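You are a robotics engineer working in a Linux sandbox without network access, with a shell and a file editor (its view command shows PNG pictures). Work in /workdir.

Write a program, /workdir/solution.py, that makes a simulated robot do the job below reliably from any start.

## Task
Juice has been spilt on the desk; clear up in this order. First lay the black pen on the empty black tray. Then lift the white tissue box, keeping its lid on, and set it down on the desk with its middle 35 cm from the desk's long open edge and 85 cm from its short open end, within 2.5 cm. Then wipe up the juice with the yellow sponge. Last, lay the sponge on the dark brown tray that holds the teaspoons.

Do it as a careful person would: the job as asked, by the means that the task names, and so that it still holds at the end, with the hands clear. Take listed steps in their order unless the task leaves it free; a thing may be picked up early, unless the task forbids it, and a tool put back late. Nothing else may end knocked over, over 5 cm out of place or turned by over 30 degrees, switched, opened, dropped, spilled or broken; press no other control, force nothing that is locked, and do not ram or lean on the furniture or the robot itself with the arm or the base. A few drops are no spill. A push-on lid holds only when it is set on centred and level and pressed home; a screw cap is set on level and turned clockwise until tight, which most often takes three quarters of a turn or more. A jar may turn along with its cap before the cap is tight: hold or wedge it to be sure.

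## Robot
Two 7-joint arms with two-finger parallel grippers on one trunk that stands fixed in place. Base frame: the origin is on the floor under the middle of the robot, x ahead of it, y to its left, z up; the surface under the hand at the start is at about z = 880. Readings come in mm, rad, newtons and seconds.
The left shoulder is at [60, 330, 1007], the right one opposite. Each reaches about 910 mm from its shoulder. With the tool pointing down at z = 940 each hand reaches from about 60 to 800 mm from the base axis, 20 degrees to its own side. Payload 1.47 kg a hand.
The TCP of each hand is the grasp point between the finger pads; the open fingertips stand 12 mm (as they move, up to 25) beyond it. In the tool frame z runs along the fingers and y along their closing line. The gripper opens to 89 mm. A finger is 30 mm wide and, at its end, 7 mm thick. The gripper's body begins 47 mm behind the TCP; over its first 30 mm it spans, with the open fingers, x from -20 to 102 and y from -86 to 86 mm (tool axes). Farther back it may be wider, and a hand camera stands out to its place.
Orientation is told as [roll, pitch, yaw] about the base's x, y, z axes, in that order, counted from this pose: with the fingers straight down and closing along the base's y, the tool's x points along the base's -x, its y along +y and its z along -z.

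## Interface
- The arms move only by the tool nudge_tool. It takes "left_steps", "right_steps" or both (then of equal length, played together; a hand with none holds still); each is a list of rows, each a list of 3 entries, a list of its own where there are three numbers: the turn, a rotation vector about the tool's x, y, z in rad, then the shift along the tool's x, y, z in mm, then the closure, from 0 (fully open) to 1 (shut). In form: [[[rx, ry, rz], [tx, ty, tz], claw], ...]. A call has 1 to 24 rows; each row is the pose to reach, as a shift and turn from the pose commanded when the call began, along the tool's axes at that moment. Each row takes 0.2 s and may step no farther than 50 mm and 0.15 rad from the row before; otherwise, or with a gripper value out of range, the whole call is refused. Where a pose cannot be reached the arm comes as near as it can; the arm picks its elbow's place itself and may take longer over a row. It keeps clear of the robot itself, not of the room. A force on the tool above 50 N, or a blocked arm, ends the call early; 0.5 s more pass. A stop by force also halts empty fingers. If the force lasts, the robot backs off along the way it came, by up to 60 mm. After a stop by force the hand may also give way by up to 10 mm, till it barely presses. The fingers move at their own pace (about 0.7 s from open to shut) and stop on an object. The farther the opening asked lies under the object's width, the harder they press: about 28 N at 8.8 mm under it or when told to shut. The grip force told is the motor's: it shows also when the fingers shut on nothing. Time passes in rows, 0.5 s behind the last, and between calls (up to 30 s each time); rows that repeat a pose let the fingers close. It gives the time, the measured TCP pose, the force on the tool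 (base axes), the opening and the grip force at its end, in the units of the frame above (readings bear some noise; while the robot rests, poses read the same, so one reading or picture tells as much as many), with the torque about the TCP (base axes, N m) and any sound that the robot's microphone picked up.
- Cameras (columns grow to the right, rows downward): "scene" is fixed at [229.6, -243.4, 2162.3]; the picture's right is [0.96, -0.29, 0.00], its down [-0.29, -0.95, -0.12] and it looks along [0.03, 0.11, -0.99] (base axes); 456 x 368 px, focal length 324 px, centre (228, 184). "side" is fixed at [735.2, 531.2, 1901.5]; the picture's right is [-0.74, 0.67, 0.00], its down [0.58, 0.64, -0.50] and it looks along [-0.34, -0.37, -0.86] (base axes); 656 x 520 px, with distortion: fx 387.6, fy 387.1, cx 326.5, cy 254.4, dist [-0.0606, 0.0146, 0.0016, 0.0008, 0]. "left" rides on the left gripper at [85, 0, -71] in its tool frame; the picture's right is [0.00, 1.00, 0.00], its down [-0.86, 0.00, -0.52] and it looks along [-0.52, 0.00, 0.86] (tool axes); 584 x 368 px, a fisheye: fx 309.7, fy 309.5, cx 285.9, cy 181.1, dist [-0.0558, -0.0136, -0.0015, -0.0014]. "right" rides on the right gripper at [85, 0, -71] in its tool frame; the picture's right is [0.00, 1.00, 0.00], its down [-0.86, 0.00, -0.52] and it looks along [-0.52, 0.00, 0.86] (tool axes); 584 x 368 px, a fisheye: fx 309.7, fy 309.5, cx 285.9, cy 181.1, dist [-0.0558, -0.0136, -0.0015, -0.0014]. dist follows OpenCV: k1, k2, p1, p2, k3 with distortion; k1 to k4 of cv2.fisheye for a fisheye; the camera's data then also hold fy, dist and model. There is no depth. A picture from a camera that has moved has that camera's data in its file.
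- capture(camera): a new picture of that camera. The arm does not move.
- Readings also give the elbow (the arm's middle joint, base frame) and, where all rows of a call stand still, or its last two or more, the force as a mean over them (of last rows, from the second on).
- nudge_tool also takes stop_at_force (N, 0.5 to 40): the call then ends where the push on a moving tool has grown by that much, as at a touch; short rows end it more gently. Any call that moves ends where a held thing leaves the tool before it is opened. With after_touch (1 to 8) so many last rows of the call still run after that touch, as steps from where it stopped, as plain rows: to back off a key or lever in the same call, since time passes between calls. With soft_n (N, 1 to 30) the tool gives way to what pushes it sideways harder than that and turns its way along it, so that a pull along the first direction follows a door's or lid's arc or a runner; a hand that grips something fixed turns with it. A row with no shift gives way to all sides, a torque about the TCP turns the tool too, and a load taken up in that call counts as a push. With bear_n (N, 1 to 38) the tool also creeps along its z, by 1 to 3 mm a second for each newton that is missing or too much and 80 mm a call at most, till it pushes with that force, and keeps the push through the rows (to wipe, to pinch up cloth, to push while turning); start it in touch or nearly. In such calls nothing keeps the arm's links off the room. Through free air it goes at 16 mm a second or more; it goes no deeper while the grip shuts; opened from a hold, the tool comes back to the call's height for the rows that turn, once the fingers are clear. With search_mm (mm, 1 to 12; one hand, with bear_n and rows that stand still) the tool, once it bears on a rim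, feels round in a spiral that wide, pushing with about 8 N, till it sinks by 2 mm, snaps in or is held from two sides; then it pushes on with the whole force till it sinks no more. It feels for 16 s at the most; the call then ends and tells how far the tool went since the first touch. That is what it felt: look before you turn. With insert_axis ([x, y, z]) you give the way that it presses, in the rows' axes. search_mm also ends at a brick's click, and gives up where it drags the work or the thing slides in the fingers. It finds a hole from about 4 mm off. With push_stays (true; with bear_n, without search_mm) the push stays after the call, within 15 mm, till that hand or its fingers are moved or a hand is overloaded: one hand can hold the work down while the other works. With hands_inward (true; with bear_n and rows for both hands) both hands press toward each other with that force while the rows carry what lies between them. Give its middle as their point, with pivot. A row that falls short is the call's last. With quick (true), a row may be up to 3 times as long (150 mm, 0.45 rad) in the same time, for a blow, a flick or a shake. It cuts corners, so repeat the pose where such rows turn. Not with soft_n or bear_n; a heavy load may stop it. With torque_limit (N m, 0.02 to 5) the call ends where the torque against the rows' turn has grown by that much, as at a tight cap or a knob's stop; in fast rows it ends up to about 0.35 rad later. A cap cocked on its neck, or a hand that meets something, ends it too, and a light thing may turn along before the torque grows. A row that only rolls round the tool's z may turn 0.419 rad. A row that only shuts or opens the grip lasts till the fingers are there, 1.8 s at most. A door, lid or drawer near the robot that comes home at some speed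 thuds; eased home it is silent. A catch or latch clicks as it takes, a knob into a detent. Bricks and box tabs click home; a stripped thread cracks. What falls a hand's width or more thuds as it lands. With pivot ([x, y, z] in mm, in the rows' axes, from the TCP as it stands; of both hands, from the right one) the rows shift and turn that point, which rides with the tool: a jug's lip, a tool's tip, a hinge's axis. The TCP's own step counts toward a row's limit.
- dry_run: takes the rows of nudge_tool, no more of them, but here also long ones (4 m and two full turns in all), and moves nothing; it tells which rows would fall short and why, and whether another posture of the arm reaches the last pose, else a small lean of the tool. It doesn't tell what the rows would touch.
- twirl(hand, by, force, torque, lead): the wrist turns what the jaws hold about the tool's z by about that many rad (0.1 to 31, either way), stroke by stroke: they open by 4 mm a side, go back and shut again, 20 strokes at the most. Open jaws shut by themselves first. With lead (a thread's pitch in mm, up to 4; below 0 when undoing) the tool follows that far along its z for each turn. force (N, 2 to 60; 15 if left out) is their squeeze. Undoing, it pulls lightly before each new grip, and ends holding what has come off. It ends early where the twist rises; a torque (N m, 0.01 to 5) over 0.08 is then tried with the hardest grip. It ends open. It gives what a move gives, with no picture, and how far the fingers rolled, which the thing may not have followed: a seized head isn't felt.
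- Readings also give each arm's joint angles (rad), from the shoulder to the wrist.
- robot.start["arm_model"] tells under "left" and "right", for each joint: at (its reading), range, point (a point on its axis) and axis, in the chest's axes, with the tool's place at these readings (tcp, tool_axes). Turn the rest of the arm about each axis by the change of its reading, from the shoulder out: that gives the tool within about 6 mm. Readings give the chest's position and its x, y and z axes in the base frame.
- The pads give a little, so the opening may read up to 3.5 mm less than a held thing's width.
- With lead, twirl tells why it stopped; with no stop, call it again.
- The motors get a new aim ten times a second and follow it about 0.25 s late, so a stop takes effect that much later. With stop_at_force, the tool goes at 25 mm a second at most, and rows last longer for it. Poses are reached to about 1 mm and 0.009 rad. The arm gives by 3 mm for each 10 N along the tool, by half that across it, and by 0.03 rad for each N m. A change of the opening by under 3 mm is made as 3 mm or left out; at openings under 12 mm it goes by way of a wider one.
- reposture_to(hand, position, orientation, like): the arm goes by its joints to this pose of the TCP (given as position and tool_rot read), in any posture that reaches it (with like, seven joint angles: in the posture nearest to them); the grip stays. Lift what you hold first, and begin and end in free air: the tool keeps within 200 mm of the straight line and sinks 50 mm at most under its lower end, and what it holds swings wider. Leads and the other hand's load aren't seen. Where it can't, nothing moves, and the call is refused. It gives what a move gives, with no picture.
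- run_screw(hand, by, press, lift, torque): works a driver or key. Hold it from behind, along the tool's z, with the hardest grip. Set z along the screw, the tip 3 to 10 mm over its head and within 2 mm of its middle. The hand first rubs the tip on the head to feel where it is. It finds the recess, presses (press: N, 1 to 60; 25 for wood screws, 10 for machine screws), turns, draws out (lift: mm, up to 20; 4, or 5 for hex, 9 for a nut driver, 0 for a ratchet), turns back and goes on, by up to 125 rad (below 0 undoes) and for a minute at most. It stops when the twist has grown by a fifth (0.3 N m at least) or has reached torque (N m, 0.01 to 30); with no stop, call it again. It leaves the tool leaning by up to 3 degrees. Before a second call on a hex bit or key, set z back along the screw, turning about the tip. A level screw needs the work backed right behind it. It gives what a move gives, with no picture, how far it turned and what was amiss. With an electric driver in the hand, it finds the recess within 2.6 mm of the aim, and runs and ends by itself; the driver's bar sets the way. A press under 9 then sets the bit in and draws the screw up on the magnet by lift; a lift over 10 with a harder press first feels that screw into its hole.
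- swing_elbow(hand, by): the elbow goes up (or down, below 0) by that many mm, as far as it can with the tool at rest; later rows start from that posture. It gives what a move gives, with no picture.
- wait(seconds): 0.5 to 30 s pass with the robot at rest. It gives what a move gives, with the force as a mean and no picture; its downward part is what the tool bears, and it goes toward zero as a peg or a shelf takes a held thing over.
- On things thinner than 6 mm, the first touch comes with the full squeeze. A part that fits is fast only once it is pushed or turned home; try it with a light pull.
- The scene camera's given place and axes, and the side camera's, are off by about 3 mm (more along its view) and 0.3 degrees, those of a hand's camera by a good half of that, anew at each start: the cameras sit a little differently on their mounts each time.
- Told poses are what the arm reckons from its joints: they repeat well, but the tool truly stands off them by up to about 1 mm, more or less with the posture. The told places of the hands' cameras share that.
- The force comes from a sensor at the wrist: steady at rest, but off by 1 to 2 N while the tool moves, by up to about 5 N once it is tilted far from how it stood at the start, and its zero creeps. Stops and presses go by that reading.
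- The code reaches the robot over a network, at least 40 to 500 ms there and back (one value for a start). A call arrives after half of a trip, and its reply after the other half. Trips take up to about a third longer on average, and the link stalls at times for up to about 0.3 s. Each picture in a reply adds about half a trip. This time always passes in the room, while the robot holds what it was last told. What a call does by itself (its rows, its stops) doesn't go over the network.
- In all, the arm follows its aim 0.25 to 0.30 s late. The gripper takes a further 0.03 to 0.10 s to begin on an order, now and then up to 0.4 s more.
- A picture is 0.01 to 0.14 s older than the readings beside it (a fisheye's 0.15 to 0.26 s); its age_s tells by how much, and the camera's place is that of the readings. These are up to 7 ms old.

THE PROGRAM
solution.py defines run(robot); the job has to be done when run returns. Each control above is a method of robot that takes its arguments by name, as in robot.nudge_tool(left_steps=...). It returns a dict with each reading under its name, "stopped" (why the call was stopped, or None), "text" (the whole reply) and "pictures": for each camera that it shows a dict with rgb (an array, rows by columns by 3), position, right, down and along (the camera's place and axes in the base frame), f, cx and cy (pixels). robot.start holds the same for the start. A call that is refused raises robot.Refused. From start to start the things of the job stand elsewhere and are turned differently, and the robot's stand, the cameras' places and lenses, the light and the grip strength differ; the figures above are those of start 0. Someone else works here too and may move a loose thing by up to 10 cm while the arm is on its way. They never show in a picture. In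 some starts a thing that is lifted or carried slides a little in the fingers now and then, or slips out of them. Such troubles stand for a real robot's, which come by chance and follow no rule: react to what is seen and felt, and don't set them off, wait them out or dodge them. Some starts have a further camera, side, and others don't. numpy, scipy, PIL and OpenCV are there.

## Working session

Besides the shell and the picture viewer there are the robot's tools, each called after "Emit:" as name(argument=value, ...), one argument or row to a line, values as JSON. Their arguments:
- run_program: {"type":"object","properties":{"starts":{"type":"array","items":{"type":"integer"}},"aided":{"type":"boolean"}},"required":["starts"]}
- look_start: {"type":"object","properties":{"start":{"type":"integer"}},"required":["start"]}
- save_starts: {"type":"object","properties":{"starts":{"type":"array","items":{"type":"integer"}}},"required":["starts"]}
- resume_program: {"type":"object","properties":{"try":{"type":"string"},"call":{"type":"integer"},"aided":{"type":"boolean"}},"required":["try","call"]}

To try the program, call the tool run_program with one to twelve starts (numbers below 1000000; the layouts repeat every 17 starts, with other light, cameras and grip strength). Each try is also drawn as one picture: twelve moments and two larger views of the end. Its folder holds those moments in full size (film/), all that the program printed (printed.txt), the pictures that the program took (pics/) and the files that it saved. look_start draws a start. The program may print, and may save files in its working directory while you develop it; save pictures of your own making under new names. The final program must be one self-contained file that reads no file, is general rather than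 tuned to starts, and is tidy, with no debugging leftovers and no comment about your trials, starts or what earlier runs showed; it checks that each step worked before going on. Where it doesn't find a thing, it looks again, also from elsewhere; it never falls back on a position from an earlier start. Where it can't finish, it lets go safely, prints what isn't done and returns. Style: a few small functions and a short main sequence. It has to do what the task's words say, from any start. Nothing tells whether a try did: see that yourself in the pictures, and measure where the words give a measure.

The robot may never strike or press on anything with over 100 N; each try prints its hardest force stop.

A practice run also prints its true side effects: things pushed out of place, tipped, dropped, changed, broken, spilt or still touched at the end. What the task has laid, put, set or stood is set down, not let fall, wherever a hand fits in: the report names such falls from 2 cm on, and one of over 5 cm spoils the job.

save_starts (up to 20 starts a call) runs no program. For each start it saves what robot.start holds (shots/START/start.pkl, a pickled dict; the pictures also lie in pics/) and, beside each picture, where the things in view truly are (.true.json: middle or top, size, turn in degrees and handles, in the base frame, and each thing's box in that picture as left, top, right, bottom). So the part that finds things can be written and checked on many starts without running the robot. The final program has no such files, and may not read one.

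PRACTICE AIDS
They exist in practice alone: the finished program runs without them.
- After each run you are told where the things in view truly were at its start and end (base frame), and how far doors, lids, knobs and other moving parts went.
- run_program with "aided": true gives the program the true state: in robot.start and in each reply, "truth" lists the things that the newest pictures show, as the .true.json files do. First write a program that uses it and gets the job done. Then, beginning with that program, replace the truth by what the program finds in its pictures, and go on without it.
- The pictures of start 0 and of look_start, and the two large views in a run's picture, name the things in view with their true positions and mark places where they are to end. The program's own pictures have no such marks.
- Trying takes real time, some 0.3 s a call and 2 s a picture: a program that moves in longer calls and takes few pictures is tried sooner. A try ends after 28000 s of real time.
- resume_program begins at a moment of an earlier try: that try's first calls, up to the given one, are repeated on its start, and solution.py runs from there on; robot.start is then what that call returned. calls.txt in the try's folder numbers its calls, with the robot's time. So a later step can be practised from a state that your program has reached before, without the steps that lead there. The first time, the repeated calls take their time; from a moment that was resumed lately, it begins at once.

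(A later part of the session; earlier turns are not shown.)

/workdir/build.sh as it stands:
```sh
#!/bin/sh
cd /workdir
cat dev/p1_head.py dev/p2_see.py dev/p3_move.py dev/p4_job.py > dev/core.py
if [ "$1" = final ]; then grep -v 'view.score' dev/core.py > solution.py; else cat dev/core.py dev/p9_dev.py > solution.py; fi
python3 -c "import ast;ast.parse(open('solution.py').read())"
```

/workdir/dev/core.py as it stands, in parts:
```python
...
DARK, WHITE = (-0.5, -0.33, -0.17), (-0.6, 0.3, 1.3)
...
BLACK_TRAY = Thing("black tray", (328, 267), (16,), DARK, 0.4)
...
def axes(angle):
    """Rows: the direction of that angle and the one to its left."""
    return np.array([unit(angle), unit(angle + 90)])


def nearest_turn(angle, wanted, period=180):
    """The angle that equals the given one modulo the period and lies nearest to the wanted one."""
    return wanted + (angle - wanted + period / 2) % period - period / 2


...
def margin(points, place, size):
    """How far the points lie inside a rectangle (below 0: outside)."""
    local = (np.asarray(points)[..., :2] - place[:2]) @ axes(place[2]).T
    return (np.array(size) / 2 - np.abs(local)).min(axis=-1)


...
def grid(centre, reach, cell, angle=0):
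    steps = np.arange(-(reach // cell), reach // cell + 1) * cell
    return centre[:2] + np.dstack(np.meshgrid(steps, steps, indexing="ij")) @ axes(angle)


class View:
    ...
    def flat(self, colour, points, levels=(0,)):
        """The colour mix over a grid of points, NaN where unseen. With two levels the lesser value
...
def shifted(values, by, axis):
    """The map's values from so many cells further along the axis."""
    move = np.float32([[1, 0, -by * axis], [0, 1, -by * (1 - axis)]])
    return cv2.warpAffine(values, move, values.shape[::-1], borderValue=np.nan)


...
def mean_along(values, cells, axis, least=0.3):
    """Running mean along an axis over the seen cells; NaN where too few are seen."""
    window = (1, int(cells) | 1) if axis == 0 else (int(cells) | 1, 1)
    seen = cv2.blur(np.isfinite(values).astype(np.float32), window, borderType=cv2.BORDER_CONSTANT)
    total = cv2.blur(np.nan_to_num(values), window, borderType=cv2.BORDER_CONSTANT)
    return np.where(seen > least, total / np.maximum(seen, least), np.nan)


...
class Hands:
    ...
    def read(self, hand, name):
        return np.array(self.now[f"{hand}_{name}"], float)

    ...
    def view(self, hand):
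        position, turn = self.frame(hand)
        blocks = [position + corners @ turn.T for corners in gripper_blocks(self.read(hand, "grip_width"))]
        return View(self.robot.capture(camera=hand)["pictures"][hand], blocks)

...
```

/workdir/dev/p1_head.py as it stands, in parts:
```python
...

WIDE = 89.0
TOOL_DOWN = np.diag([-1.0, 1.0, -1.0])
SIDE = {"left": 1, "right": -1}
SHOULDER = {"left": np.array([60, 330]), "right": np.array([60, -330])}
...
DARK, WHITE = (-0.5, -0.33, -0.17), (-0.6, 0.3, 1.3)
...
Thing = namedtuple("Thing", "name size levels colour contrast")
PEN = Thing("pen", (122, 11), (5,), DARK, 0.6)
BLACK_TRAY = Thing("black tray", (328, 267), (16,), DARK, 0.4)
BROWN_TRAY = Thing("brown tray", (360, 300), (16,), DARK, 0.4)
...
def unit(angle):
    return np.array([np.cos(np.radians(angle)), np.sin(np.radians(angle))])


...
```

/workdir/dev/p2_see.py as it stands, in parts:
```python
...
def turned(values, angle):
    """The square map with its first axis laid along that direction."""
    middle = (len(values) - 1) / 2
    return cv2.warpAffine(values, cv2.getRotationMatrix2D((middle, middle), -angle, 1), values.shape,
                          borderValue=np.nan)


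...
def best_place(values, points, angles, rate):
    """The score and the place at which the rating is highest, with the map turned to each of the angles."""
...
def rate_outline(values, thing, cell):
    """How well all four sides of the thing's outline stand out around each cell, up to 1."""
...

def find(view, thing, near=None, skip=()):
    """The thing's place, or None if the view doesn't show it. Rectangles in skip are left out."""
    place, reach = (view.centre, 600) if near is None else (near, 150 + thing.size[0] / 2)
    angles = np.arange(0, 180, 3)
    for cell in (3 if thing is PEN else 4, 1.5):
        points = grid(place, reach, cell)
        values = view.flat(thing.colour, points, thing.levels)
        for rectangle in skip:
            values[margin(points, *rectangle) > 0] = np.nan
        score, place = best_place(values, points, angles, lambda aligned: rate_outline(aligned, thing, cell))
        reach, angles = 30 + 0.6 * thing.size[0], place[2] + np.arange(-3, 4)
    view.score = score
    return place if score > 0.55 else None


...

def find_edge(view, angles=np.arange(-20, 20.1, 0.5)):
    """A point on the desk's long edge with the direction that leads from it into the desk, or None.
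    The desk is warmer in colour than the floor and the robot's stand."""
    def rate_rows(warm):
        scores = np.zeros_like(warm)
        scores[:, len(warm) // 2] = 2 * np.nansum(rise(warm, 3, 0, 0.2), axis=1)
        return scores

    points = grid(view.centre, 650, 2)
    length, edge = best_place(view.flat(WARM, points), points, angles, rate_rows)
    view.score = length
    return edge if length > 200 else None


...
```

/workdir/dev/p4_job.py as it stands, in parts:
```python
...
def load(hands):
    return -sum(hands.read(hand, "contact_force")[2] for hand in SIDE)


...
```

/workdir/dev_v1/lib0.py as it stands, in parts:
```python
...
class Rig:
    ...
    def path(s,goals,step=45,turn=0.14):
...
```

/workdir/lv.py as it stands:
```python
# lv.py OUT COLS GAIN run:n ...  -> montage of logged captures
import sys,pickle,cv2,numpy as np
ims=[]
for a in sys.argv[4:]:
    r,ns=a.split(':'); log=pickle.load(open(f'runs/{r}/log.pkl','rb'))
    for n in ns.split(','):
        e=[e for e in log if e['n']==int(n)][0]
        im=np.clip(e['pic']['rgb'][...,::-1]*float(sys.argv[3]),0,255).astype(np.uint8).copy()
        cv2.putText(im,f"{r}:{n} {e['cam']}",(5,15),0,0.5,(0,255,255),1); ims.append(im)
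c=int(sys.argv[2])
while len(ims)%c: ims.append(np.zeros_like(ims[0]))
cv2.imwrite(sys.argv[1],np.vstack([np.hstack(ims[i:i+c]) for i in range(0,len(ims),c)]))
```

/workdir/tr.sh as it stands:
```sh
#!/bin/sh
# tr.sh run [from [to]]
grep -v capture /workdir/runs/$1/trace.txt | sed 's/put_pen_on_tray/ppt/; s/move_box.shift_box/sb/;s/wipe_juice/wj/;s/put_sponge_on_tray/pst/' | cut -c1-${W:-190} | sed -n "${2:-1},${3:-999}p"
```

View /workdir/pics/c9.png

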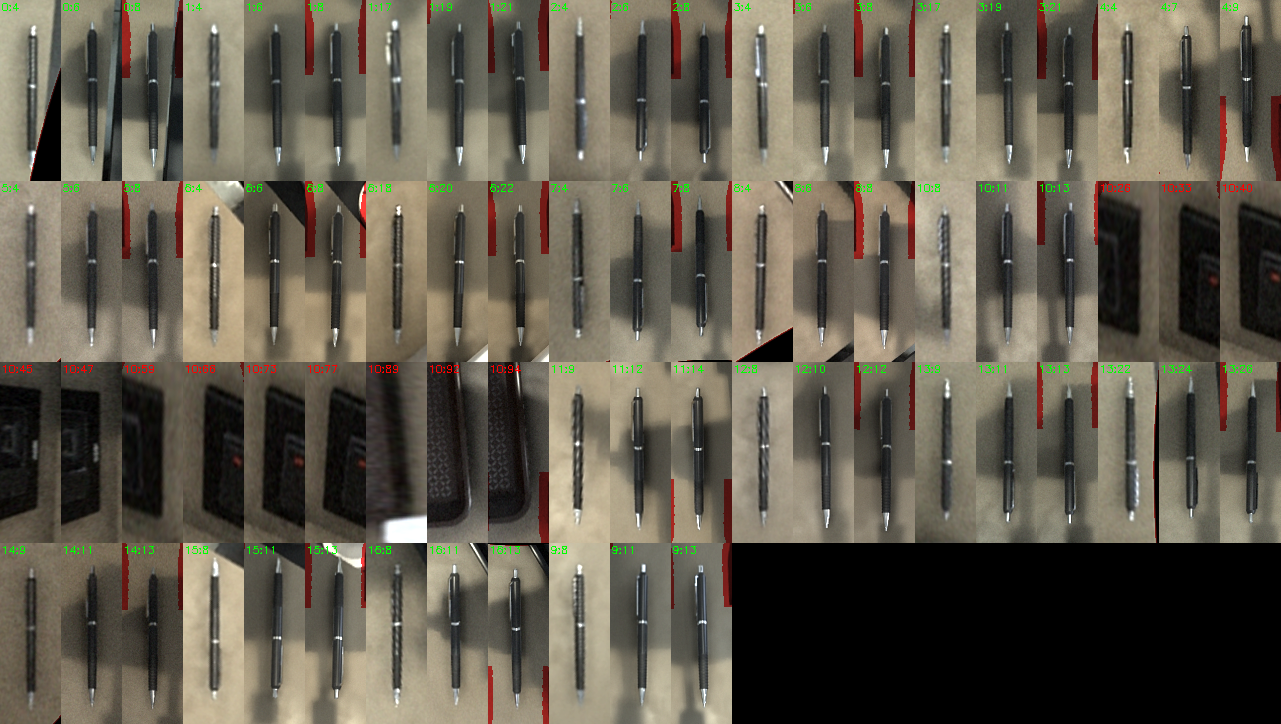

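```bash
cd /workdir && cat > dev/c10.py <<'E'
import sys,pickle,cv2,numpy as np,glob,time
sys.path.insert(0,'dev'); from core import *; from c2 import mk
from multiprocessing import Pool
cv2.setNumThreads(1)
def rate_pen(maps):
    dark,on_tray=maps[...,0].copy(),maps[...,1]
    beside=np.fmax.reduce([shifted(dark,c,1) for c in (-8,-5,5,8)])
    body=np.nan_to_num(np.tanh((dark-beside)/0.25)).clip(0)
    score=mean_along(body,55,0)
    more=mean_along(body,15,0)
    around=np.minimum(shifted(dark,4,1),shifted(dark,-4,1))
    for end in (-1,1):
        spot=np.nan_to_num((np.minimum(around,shifted(dark,6*end,0))-dark)*on_tray)
        spot=cv2.dilate(np.tanh((spot-0.12)/0.15).clip(0),np.ones((3,1)))
        score=score+np.nan_to_num(0.5*shifted(spot,33*end,0)-0.5*shifted(more,45*end,0))
    return score
def turned2(values,angle):
    m=(len(values)-1)/2
    return cv2.warpAffine(values,cv2.getRotationMatrix2D((m,m),-angle,1),values.shape[:2],borderValue=(np.nan,)*4)
def job(f):
    log=pickle.load(open(f,'rb')); out=[]
    D=[t for l in log for t in (l['truth'] or []) if t['name']=='desk top'][0]; x0=D['top'][0]-358
    tr=[t for l in log for t in (l['truth'] or []) if t['name']=='black tray'][0]; tray=np.append(tr['top'][:2],tr['yaw'])
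    for e in log:
        if e['cam']!='right' or not ('put_pen' in e['who'] or e['n']<3): continue
        if 'start10' in f and e['n']>95: continue
        T=[t for t in e['truth'] if t['name']=='pen']
        v=mk(e); pts=grid(v.centre,500,2); c=pts.mean((0,1))
        dark=cv2.GaussianBlur(v.flat(DARK,pts,(7,)),(3,3),1)
        dark[(pts[...,0]<x0-10)&(margin(pts,tray,BLACK_TRAY.size)<0)]=np.nan
        maps=np.dstack([dark,np.float32(margin(pts,tray,BLACK_TRAY.size)>0)])
        best=[0,0,None,None]; t0=time.time()
        for a in np.arange(0,180,3):
            sc=np.nan_to_num(rate_pen(turned2(maps,a)))
            P=c+(pts-c)@axes(a)
            if T:
                pen=np.append(T[0]['centre'][:2],T[0]['yaw'])
                near=(margin(P,pen,(40,20))>0)&(abs(nearest_turn(a-pen[2],0))<8); far=margin(P,pen,(200,50))<0
            else: near=np.zeros(sc.shape,bool); far=~near
            for k,m in enumerate((near,far)):
                s=np.where(m,sc,0); i=np.unravel_index(s.argmax(),s.shape)
                if s[i]>best[k]: best[k]=s[i]; best[k+2]=np.append(P[i],a)
        where='none' if not T else 'tray' if margin(pen,tray,BLACK_TRAY.size)>0 else 'desk'
        err='' if best[2] is None else ((best[2][:2]-pen[:2])@axes(pen[2]).T).round()
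        out.append((where,int(e['pic']['position'][2]>1250),best[0],best[1],f.split('/')[1][9:],e['n'],err,None if best[3] is None else best[3].round()))
    return out
if __name__=='__main__':
    fs=[f for f in sorted(glob.glob('runs/0*/log.pkl')) if f.split('/')[1][:3]>='008']
    R=sum(Pool().map(job,fs),[])
    for w in ('desk','tray','none'):
        for h in (0,1):
            Q=[r for r in R if r[0]==w and r[1]==h]
            if not Q: continue
            print(w,'high' if h else 'low',len(Q),'true',np.sort([r[2] for r in Q]).round(2)[:14],'false',np.sort([r[3] for r in Q]).round(2)[::-1][:10])
            if w=='desk': print('   err',np.abs([r[6] for r in Q if len(r[6])]).max(0), [(r[4],r[5],round(float(r[2]),2)) for r in sorted(Q,key=lambda r:r[2])[:3]])
            print('   worst false',[(r[4],r[5],round(float(r[3]),2),r[7].tolist()) for r in sorted(Q,key=lambda r:-r[3])[:4]])
E
nproc; time python3 dev/c10.py; for s in 9 11 12 13 14 15 16; do ./tr.sh 010_start$s | grep -A2 "sb L.* 90[678]\.[0-9]\] " | grep find | head -2; done
```

```text
2
desk low 42 true [0.69 0.72 0.73 0.77 0.78 0.8  0.8  0.81 0.82 0.84 0.85 0.85 0.85 0.87] false [1.19 1.08 1.   1.   1.   1.   1.   1.   1.   1.  ]
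   err [16.  8.] [('9', 11, 0.69), ('10', 13, 0.72), ('10', 11, 0.73)]
   worst false [('8', 8, 1.19, [175.0, -148.0, 90.0]), ('15', 13, 1.08, [286.0, -573.0, 96.0]), ('16', 11, 1.0, [325.0, -394.0, 0.0]), ('14', 11, 1.0, [178.0, -233.0, 93.0])]
desk high 42 true [0.75 0.76 0.88 0.88 0.9  0.9  0.92 0.92 0.92 0.93 0.93 0.93 0.94 0.94] false [1.29 1.24 1.08 1.03 1.03 1.   1.   1.   1.   1.  ]
   err [8. 9.] [('3', 3, 0.75), ('3', 4, 0.76), ('1', 17, 0.88)]
   worst false [('8', 4, 1.29, [422.0, -449.0, 87.0]), ('8', 3, 1.24, [422.0, -449.0, 87.0]), ('13', 9, 1.08, [507.0, -333.0, 132.0]), ('13', 22, 1.03, [508.0, -333.0, 132.0])]
tray low 18 true [0.   0.   0.5  0.5  0.58 0.63 0.72 0.9  0.93 0.97 0.98 0.98 0.99 1.  ] false [1.1  1.05 1.03 1.01 1.   1.   0.99 0.98 0.98 0.98]
   worst false [('4', 19, 1.1, [184.0, -762.0, 93.0]), ('1', 31, 1.05, [632.0, -488.0, 111.0]), ('8', 18, 1.03, [357.0, -332.0, 36.0]), ('2', 19, 1.01, [493.0, -554.0, 39.0])]
tray high 22 true [0.55 0.58 0.67 0.85 0.91 0.95 0.97 0.98 0.98 0.98 1.   1.   1.01 1.01] false [1.23 1.04 1.03 1.   1.   1.   1.   1.   1.   1.  ]
   worst false [('8', 20, 1.23, [425.0, -452.0, 87.0]), ('10', 59, 1.04, [492.0, -644.0, 57.0]), ('14', 25, 1.03, [399.0, -654.0, 54.0]), ('6', 35, 1.0, [227.0, -208.0, 93.0])]
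       find None score 0.5 tissue box true [410.0, 0.0, 907.0] 180.0
       find None score 0.46 tissue box true [410.0, 0.0, 907.0] 180.0
       find None score 0.5 tissue box true [410.0, 50.0, 907.0] 180.0
       find None score 0.46 tissue box true [410.0, 50.0, 907.0] 180.0
       find None score 0.48 tissue box true [410.0, -50.0, 907.0] 180.0
       find None score 0.47 tissue box true [410.0, -50.0, 907.0] 180.0
       find None score 0.5 tissue box true [360.0, 100.0, 907.0] 180.0
       find None score 0.46 tissue box true [360.0, 100.0, 907.0] 180.0
       find None score 0.5 tissue box true [360.0, 50.0, 907.0] 180.0
       find None score 0.46 tissue box true [360.0, 50.0, 907.0] 180.0
       find None score 0.5 tissue box true [410.0, 0.0, 907.0] 180.0
       find None score 0.47 tissue box true [410.0, 0.0, 907.0] 180.0
       find None score 0.5 tissue box true [360.0, 0.0, 907.0] 180.0
       find None score 0.45 tissue box true [360.0, 0.0, 907.0] 180.0
real	5m1.391s
user	7m23.960s
sys	0m12.725s
```

```bash
cd /workdir && python3 - <<'E'
s=open('dev/c10.py').read()
a=s.index('def rate_pen'); b=s.index('def turned2')
s=s[:a]+'''def rate_pen(maps):
    desk,tray=cv2.split(maps)
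    beside=np.maximum(*(np.fmax(shifted(desk,4*e,1),shifted(desk,8*e,1)) for e in (-1,1)))
    body=np.nan_to_num(np.tanh((desk-beside)/0.25)).clip(0)
    score=cv2.blur(body,(1,57)); more=cv2.blur(body,(1,15))
    around=np.fmin(shifted(tray,4,1),shifted(tray,-4,1))
    for end in (-1,1):
        spot=np.nan_to_num(np.fmin(around,shifted(tray,6*end,0))-tray)
        spot=cv2.dilate(np.tanh((spot-0.14)/0.15).clip(0),np.ones((3,1)))
        score=score+np.nan_to_num(0.5*shifted(spot,33*end,0)-0.5*shifted(more,45*end,0))
    return score
'''+s[b:]
s=s.replace('''        dark[(pts[...,0]<x0-10)&(margin(pts,tray,BLACK_TRAY.size)<0)]=np.nan
        maps=np.dstack([dark,np.float32(margin(pts,tray,BLACK_TRAY.size)>0)])
''','''        m=margin(pts,tray,BLACK_TRAY.size)
        maps=np.dstack([np.where((m<-3)&(pts[...,0]>x0+4),dark,np.nan),np.where(m>18,dark,np.nan)])
''').replace("grid(v.centre,500,2)","grid(v.centre,440 if e['pic']['position'][2]>1250 else 240,2)").replace("        if 'start10' in f","        if e['n']>1 and e['finds'][0][0]=='black tray' and e['n']<10 if 'finds' in e else 0: continue\n        if 'start10' in f")
open('dev/c10.py','w').write(s)
E
time python3 dev/c10.py
```

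```text
desk low 42 true [0.56 0.65 0.65 0.67 0.7  0.7  0.7  0.72 0.72 0.76 0.77 0.77 0.79 0.79] false [0.97 0.95 0.92 0.59 0.59 0.55 0.55 0.54 0.51 0.51]
   err [16.  8.] [('10', 13, 0.56), ('9', 11, 0.65), ('10', 11, 0.65)]
   worst false [('7', 6, 0.97, [399.0, 153.0, 0.0]), ('8', 6, 0.95, [410.0, 47.0, 0.0]), ('5', 6, 0.92, [399.0, 45.0, 0.0]), ('11', 14, 0.59, [402.0, -485.0, 39.0])]
desk high 25 true [0.54 0.74 0.84 0.85 0.86 0.86 0.9  0.9  0.91 0.91 0.91 0.91 0.92 0.92] false [0.89 0.85 0.83 0.82 0.82 0.82 0.81 0.81 0.81 0.8 ]
   err [20.  7.] [('0', 4, 0.54), ('3', 4, 0.74), ('1', 17, 0.84)]
   worst false [('16', 8, 0.89, [569.0, 86.0, 177.0]), ('9', 8, 0.85, [682.0, 98.0, 177.0]), ('3', 17, 0.83, [572.0, 94.0, 177.0]), ('1', 4, 0.82, [663.0, 96.0, 3.0])]
tray low 18 true [0.   0.   0.   0.   0.   0.   0.   0.   0.   0.48 0.76 0.82 0.84 0.91] false [1.   0.97 0.97 0.95 0.93 0.92 0.92 0.91 0.88 0.82]
   worst false [('0', 18, 1.0, [430.0, -585.0, 150.0]), ('7', 19, 0.97, [453.0, -439.0, 18.0]), ('1', 31, 0.97, [524.0, -542.0, 156.0]), ('8', 18, 0.95, [357.0, -329.0, 39.0])]
tray high 22 true [0.5  0.5  0.5  0.5  0.55 0.72 0.75 0.8  0.94 0.99 0.99 0.99 1.   1.  ] false [0.93 0.91 0.89 0.86 0.85 0.85 0.84 0.8  0.79 0.78]
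   worst false [('3', 33, 0.93, [492.0, -449.0, 36.0]), ('14', 25, 0.91, [331.0, -404.0, 72.0]), ('16', 26, 0.89, [560.0, 85.0, 177.0]), ('4', 23, 0.86, [626.0, 92.0, 3.0])]
real	1m54.722s
user	2m53.146s
sys	0m7.644s
```

```bash
cd /workdir && python3 - <<'E'
s=open('dev/c10.py').read()
a=s.index('def rate_pen'); b=s.index('def turned2')
s=s[:a]+'''def rate_pen(maps):
    desk,tray=cv2.split(maps)
    l,r=shifted(desk,5,1),shifted(desk,-5,1)
    body=np.nan_to_num(np.tanh((desk-np.maximum(l,r)-(np.abs(l-r)-0.3).clip(0)-0.05)/0.2)).clip(-0.25)
    score=cv2.blur(body,(1,55)); more=cv2.blur(body.clip(0),(1,15))
    around=np.minimum(shifted(tray,4,1),shifted(tray,-4,1))
    for end in (-1,1):
        spot=np.nan_to_num(np.minimum(around,shifted(tray,6*end,0))-tray)
        spot=cv2.dilate(np.tanh((spot-0.08)/0.3).clip(0),np.ones((3,1)))
        score=score+np.nan_to_num(0.5*shifted(spot,33*end,0)-0.5*shifted(more,45*end,0))
    return score
'''+s[b:]
s=s.replace("np.where(m>18,dark,np.nan)","np.where((m>0)&bool(T and margin(T[0]['centre'],tray,BLACK_TRAY.size)>0),dark,np.nan)")
s=s.replace("far=margin(P,pen,(200,50))<0","far=margin(P,pen,(200,24))<0\n                if margin(pen,tray,BLACK_TRAY.size)>0: far&=(np.linalg.norm(P-pen[:2],axis=2)<70)&(abs(nearest_turn(a-pen[2],0))<40)")
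open('dev/c10.py','w').write(s)
E
time python3 dev/c10.py
```

```text
desk low 42 true [0.57 0.61 0.69 0.74 0.75 0.76 0.76 0.78 0.8  0.81 0.83 0.83 0.84 0.87] false [0.99 0.98 0.96 0.6  0.58 0.57 0.56 0.56 0.56 0.51]
   err [19.  8.] [('0', 6, 0.57), ('10', 13, 0.61), ('9', 11, 0.69)]
   worst false [('7', 6, 0.99, [401.0, 153.0, 0.0]), ('8', 6, 0.98, [408.0, 49.0, 0.0]), ('5', 6, 0.96, [399.0, 45.0, 0.0]), ('10', 13, 0.6, [372.0, -112.0, 0.0])]
desk high 25 true [0.46 0.74 0.89 0.89 0.93 0.94 0.95 0.95 0.96 0.96 0.97 0.97 0.97 0.97] false [0.93 0.91 0.9  0.9  0.89 0.88 0.88 0.87 0.87 0.87]
   err [8. 7.] [('0', 4, 0.46), ('3', 4, 0.74), ('1', 16, 0.89)]
   worst false [('9', 8, 0.93, [678.0, 99.0, 177.0]), ('16', 8, 0.91, [556.0, 87.0, 177.0]), ('1', 4, 0.9, [679.0, 97.0, 3.0]), ('3', 4, 0.9, [571.0, 95.0, 177.0])]
tray low 18 true [0.   0.   0.   0.   0.   0.   0.   0.   0.   0.41 0.65 0.69 0.71 0.75] false [0.62 0.59 0.5  0.5  0.5  0.5  0.5  0.5  0.49 0.49]
   worst false [('5', 19, 0.62, [473.0, -492.0, 159.0]), ('4', 19, 0.59, [340.0, -559.0, 12.0]), ('3', 31, 0.5, [389.0, -520.0, 36.0]), ('1', 31, 0.5, [427.0, -482.0, 30.0])]
tray high 22 true [0.49 0.49 0.5  0.5  0.5  0.5  0.59 0.64 0.7  0.93 0.93 0.95 0.98 0.98] false [0.65 0.6  0.58 0.56 0.55 0.54 0.53 0.53 0.53 0.52]
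   worst false [('14', 25, 0.65, [366.0, -512.0, 108.0]), ('10', 57, 0.6, [408.0, -440.0, 0.0]), ('2', 22, 0.58, [337.0, -587.0, 81.0]), ('16', 26, 0.56, [369.0, -557.0, 111.0])]
real	2m25.181s
user	3m7.886s
sys	0m8.903s
```

```bash
cd /workdir && python3 lv.py pics/m.png 2 1.8 010_start9:8,11 009_start7:6 008_start0:4 010_start10:26,57
```

```text
(no output)
```

View /workdir/pics/m.png

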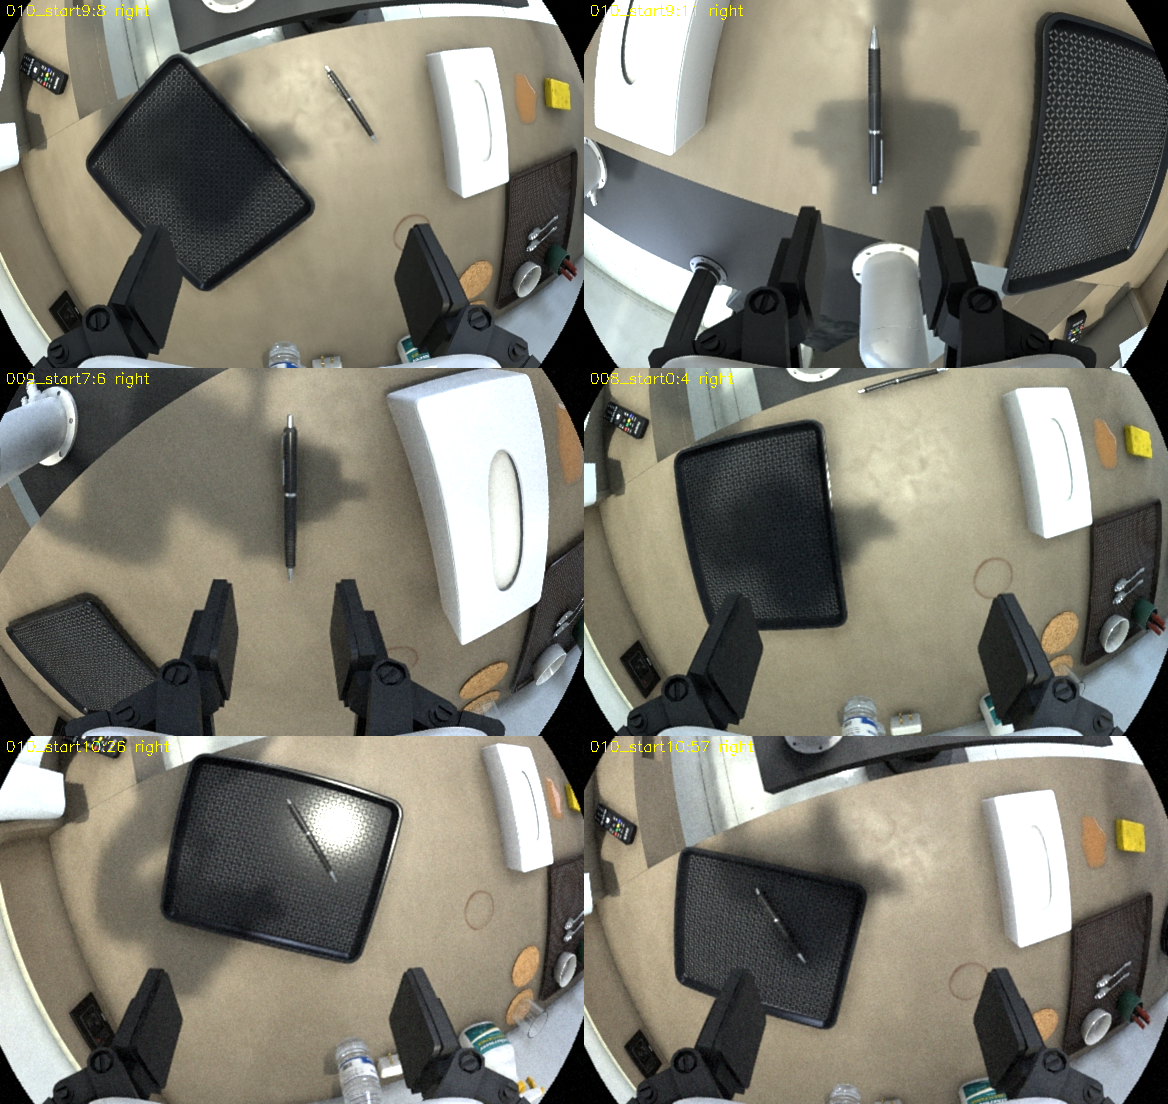

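```bash
cd /workdir && python3 - <<'E'
s=open('dev/p1_head.py').read()
s=s.replace('''PEN = Thing("pen", (122, 11), (5,), DARK, 0.6)
''','')
s=s.replace('''WIDE = 89.0
''','''WIDE = 89.0
REACH = 620.0  # from a shoulder, for a hand that points down at the desk
''')
open('dev/p1_head.py','w').write(s)
s=open('dev/p2_see.py').read()
s=s.replace('''    return cv2.warpAffine(values, cv2.getRotationMatrix2D((middle, middle), -angle, 1), values.shape,
                          borderValue=np.nan)
''','''    turn = cv2.getRotationMatrix2D((middle, middle), -angle, 1)
    return cv2.warpAffine(values, turn, values.shape[:2], borderValue=(np.nan, np.nan))
''')
a=s.index('def find(view'); b=s.index('def find_edge')
s=s[:a]+'''def find(view, thing, near=None):
    """The thing's place, or None if the view doesn't show it."""
    place, reach = (view.centre, 600) if near is None else (near, 150 + thing.size[0] / 2)
    angles = np.arange(0, 180, 3)
    for cell in (4, 1.5):
        points = grid(place, reach, cell)
        values = view.flat(thing.colour, points, thing.levels)
        score, place = best_place(values, points, angles, lambda aligned: rate_outline(aligned, thing, cell))
        reach, angles = 30 + 0.6 * thing.size[0], place[2] + np.arange(-3, 4)
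    view.score = score
    return place if score > 0.55 else None


def rate_pen(maps):
    """On the desk the pen shows as a thin dark bar, on the black tray only by its two silver ends.
    Takes the darkness of both in cells of 2 mm, and adds up what speaks for a pen around each cell."""
    desk, tray = cv2.split(maps)
    left, right = shifted(desk, 5, 1), shifted(desk, -5, 1)
    unlike = (np.abs(left - right) - 0.3).clip(0)
    bar = np.nan_to_num(np.tanh((desk - np.maximum(left, right) - unlike - 0.05) / 0.2)).clip(-0.25)
    score, stub = cv2.blur(bar, (1, 55)), cv2.blur(bar.clip(0), (1, 15))
    beside = np.minimum(shifted(tray, 4, 1), shifted(tray, -4, 1))
    for end in (-1, 1):
        shine = np.nan_to_num(np.minimum(beside, shifted(tray, 6 * end, 0)) - tray)
        silver = cv2.dilate(np.tanh((shine - 0.08) / 0.3).clip(0), np.ones((3, 1)))
        score += np.nan_to_num(shifted(silver, 33 * end, 0) - shifted(stub, 45 * end, 0)) / 2
    return score


def find_pen(view, desk, tray, near=None, fallen=False):
    """The pen's place, or None. Only one that has fallen at the place near is looked for on the tray too."""
    points = grid(view.centre, 500, 2) if near is None else grid(near, 150 if fallen else 200, 2)
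    dark = cv2.GaussianBlur(view.flat(DARK, points, (7,)), (3, 3), 1)
    white, inside = view.flat(WHITE, points), margin(points, tray, BLACK_TRAY.size)
    bare = (inside < -3) & ((points - desk[:2]) @ unit(desk[2]) > -2) & (white < np.nanmedian(white[inside < 0]) + 0.7)
    bare &= np.linalg.norm(points - SHOULDER["right"], axis=2) < REACH
    maps = np.dstack([np.where(bare, dark, np.nan), np.where((inside > 0) & fallen, dark, np.nan)])
    angles = near[2] + np.arange(-40, 41, 2) if fallen else np.arange(0, 180, 3)
    score, place = best_place(maps, points, angles, rate_pen)
    view.score = score
    return place if score > 0.55 else None


'''+s[b:]
open('dev/p2_see.py','w').write(s)
E
./build.sh; cat > dev/c11.py <<'E'
import sys,pickle,cv2,numpy as np,glob,time
sys.path.insert(0,'dev'); from core import *; from c2 import mk
from multiprocessing import Pool
cv2.setNumThreads(1)
def job(f):
    log=pickle.load(open(f,'rb')); out=[]; rng=np.random.default_rng(1)
    D=[t for l in log for t in (l['truth'] or []) if t['name']=='desk top'][0]; desk=np.array([D['top'][0]-358,D['top'][1]+795,0])
    tr=[t for l in log for t in (l['truth'] or []) if t['name']=='black tray'][0]; tray=np.append(tr['top'][:2],tr['yaw'])
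    for e in log:
        if e['cam']!='right' or not ('put_pen' in e['who'] or 'move_box/locate' in e['who']) or 'lay_pen' in e['who']: continue
        if e['finds'][0][0]=='black tray' and e['n']<10: continue
        if 'start10' in f and e['n']>95: continue
        T=[t for t in e['truth'] if t['name']=='pen']
        v=mk(e); high=e['pic']['position'][2]>1200
        pen=np.append(T[0]['centre'][:2],T[0]['yaw']) if T else None
        on=T and margin(pen,tray,BLACK_TRAY.size)>0
        def rec(kind,p):
            err=None if p is None or pen is None else np.append((p[:2]-pen[:2])@axes(pen[2]).T,nearest_turn(p[2]-pen[2],0)).round()
            out.append((kind,round(float(v.score),2),f.split('/')[1][9:],e['n'],None if err is None else err.tolist()))
        if high:
            rec('neg' if on or not T else 'high',find_pen(v,desk,tray))
            if on: rec('fallen',find_pen(v,desk,tray,pen+rng.uniform(-20,20,3),True))
        elif T and not on:
            rec('near',find_pen(v,desk,tray,pen+rng.uniform(-8,8,3)))
            rec('nearneg',find_pen(v,desk,tray,pen+[0,240,0]))
    return out
if __name__=='__main__':
    fs=[f for f in sorted(glob.glob('runs/0*/log.pkl')) if f.split('/')[1][:3]>='008']
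    R=sum(Pool().map(job,fs),[])
    for w in ('high','near','fallen','neg','nearneg'):
        Q=sorted([r[1:] for r in R if r[0]==w],key=lambda r:r[0],reverse='neg' in w)
        print(w,len(Q),Q[:(22 if w=='fallen' else 5)])
        if 'neg' not in w: print('   maxerr',np.abs([r[3] for r in Q if r[3]]).max(0))
E
time python3 dev/c11.py 2>&1 | grep -v Warn
```

```text
high 25 [(0.71, '0', 4, [-4.0, 1.0, -4.0]), (0.72, '3', 4, [-4.0, 2.0, -2.0]), (0.79, '1', 16, [-2.0, 3.0, 1.0]), (0.83, '1', 17, [-3.0, 4.0, -2.0]), (0.88, '13', 22, [0.0, 7.0, -1.0])]
   maxerr [8. 7. 4.]
near 42 [(0.66, '10', 13, [-9.0, -3.0, -1.0]), (0.68, '9', 11, [1.0, -3.0, 1.0]), (0.74, '10', 11, [11.0, -2.0, 2.0]), (0.76, '13', 13, [1.0, 3.0, -1.0]), (0.77, '9', 13, [-4.0, -3.0, -2.0])]
   maxerr [12.  8.  4.]
fallen 36 [(0.47, '1', 35, None), (0.48, '10', 33, None), (0.48, '10', 73, None), (0.48, '10', 77, None), (0.49, '6', 35, None), (0.49, '10', 40, None), (0.49, '10', 66, None), (0.51, '1', 33, None), (0.52, '5', 22, None), (0.53, '16', 26, None), (0.54, '10', 26, None), (0.54, '12', 24, None), (0.55, '2', 24, None), (0.57, '10', 59, [-3.0, -2.0, -1.0]), (0.67, '10', 89, [-3.0, -2.0, 0.0]), (0.72, '0', 22, [-3.0, 4.0, -0.0]), (0.72, '5', 24, [-17.0, 5.0, -0.0]), (0.74, '7', 23, [-3.0, -0.0, -0.0]), (0.83, '4', 25, [-5.0, 14.0, -0.0]), (0.85, '4', 23, [-2.0, 10.0, -0.0]), (0.89, '3', 35, [-2.0, 5.0, 0.0]), (0.92, '6', 37, [-6.0, -1.0, 0.0])]
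   maxerr [17. 14.  1.]
neg 36 [(0.43, '5', 22, None), (0.38, '10', 59, None), (0.37, '7', 21, None), (0.37, '13', 38, None), (0.37, '14', 25, None)]
nearneg 42 [(0.98, '8', 6, [-28.0, -251.0, 35.0]), (0.97, '5', 6, [73.0, -222.0, 52.0]), (0.89, '7', 6, [-11.0, 222.0, 28.0]), (0.63, '11', 12, [-3.0, -267.0, 4.0]), (0.61, '2', 8, [-35.0, 0.0, 9.0])]
real	1m26.903s
user	1m55.721s
sys	0m2.724s
```

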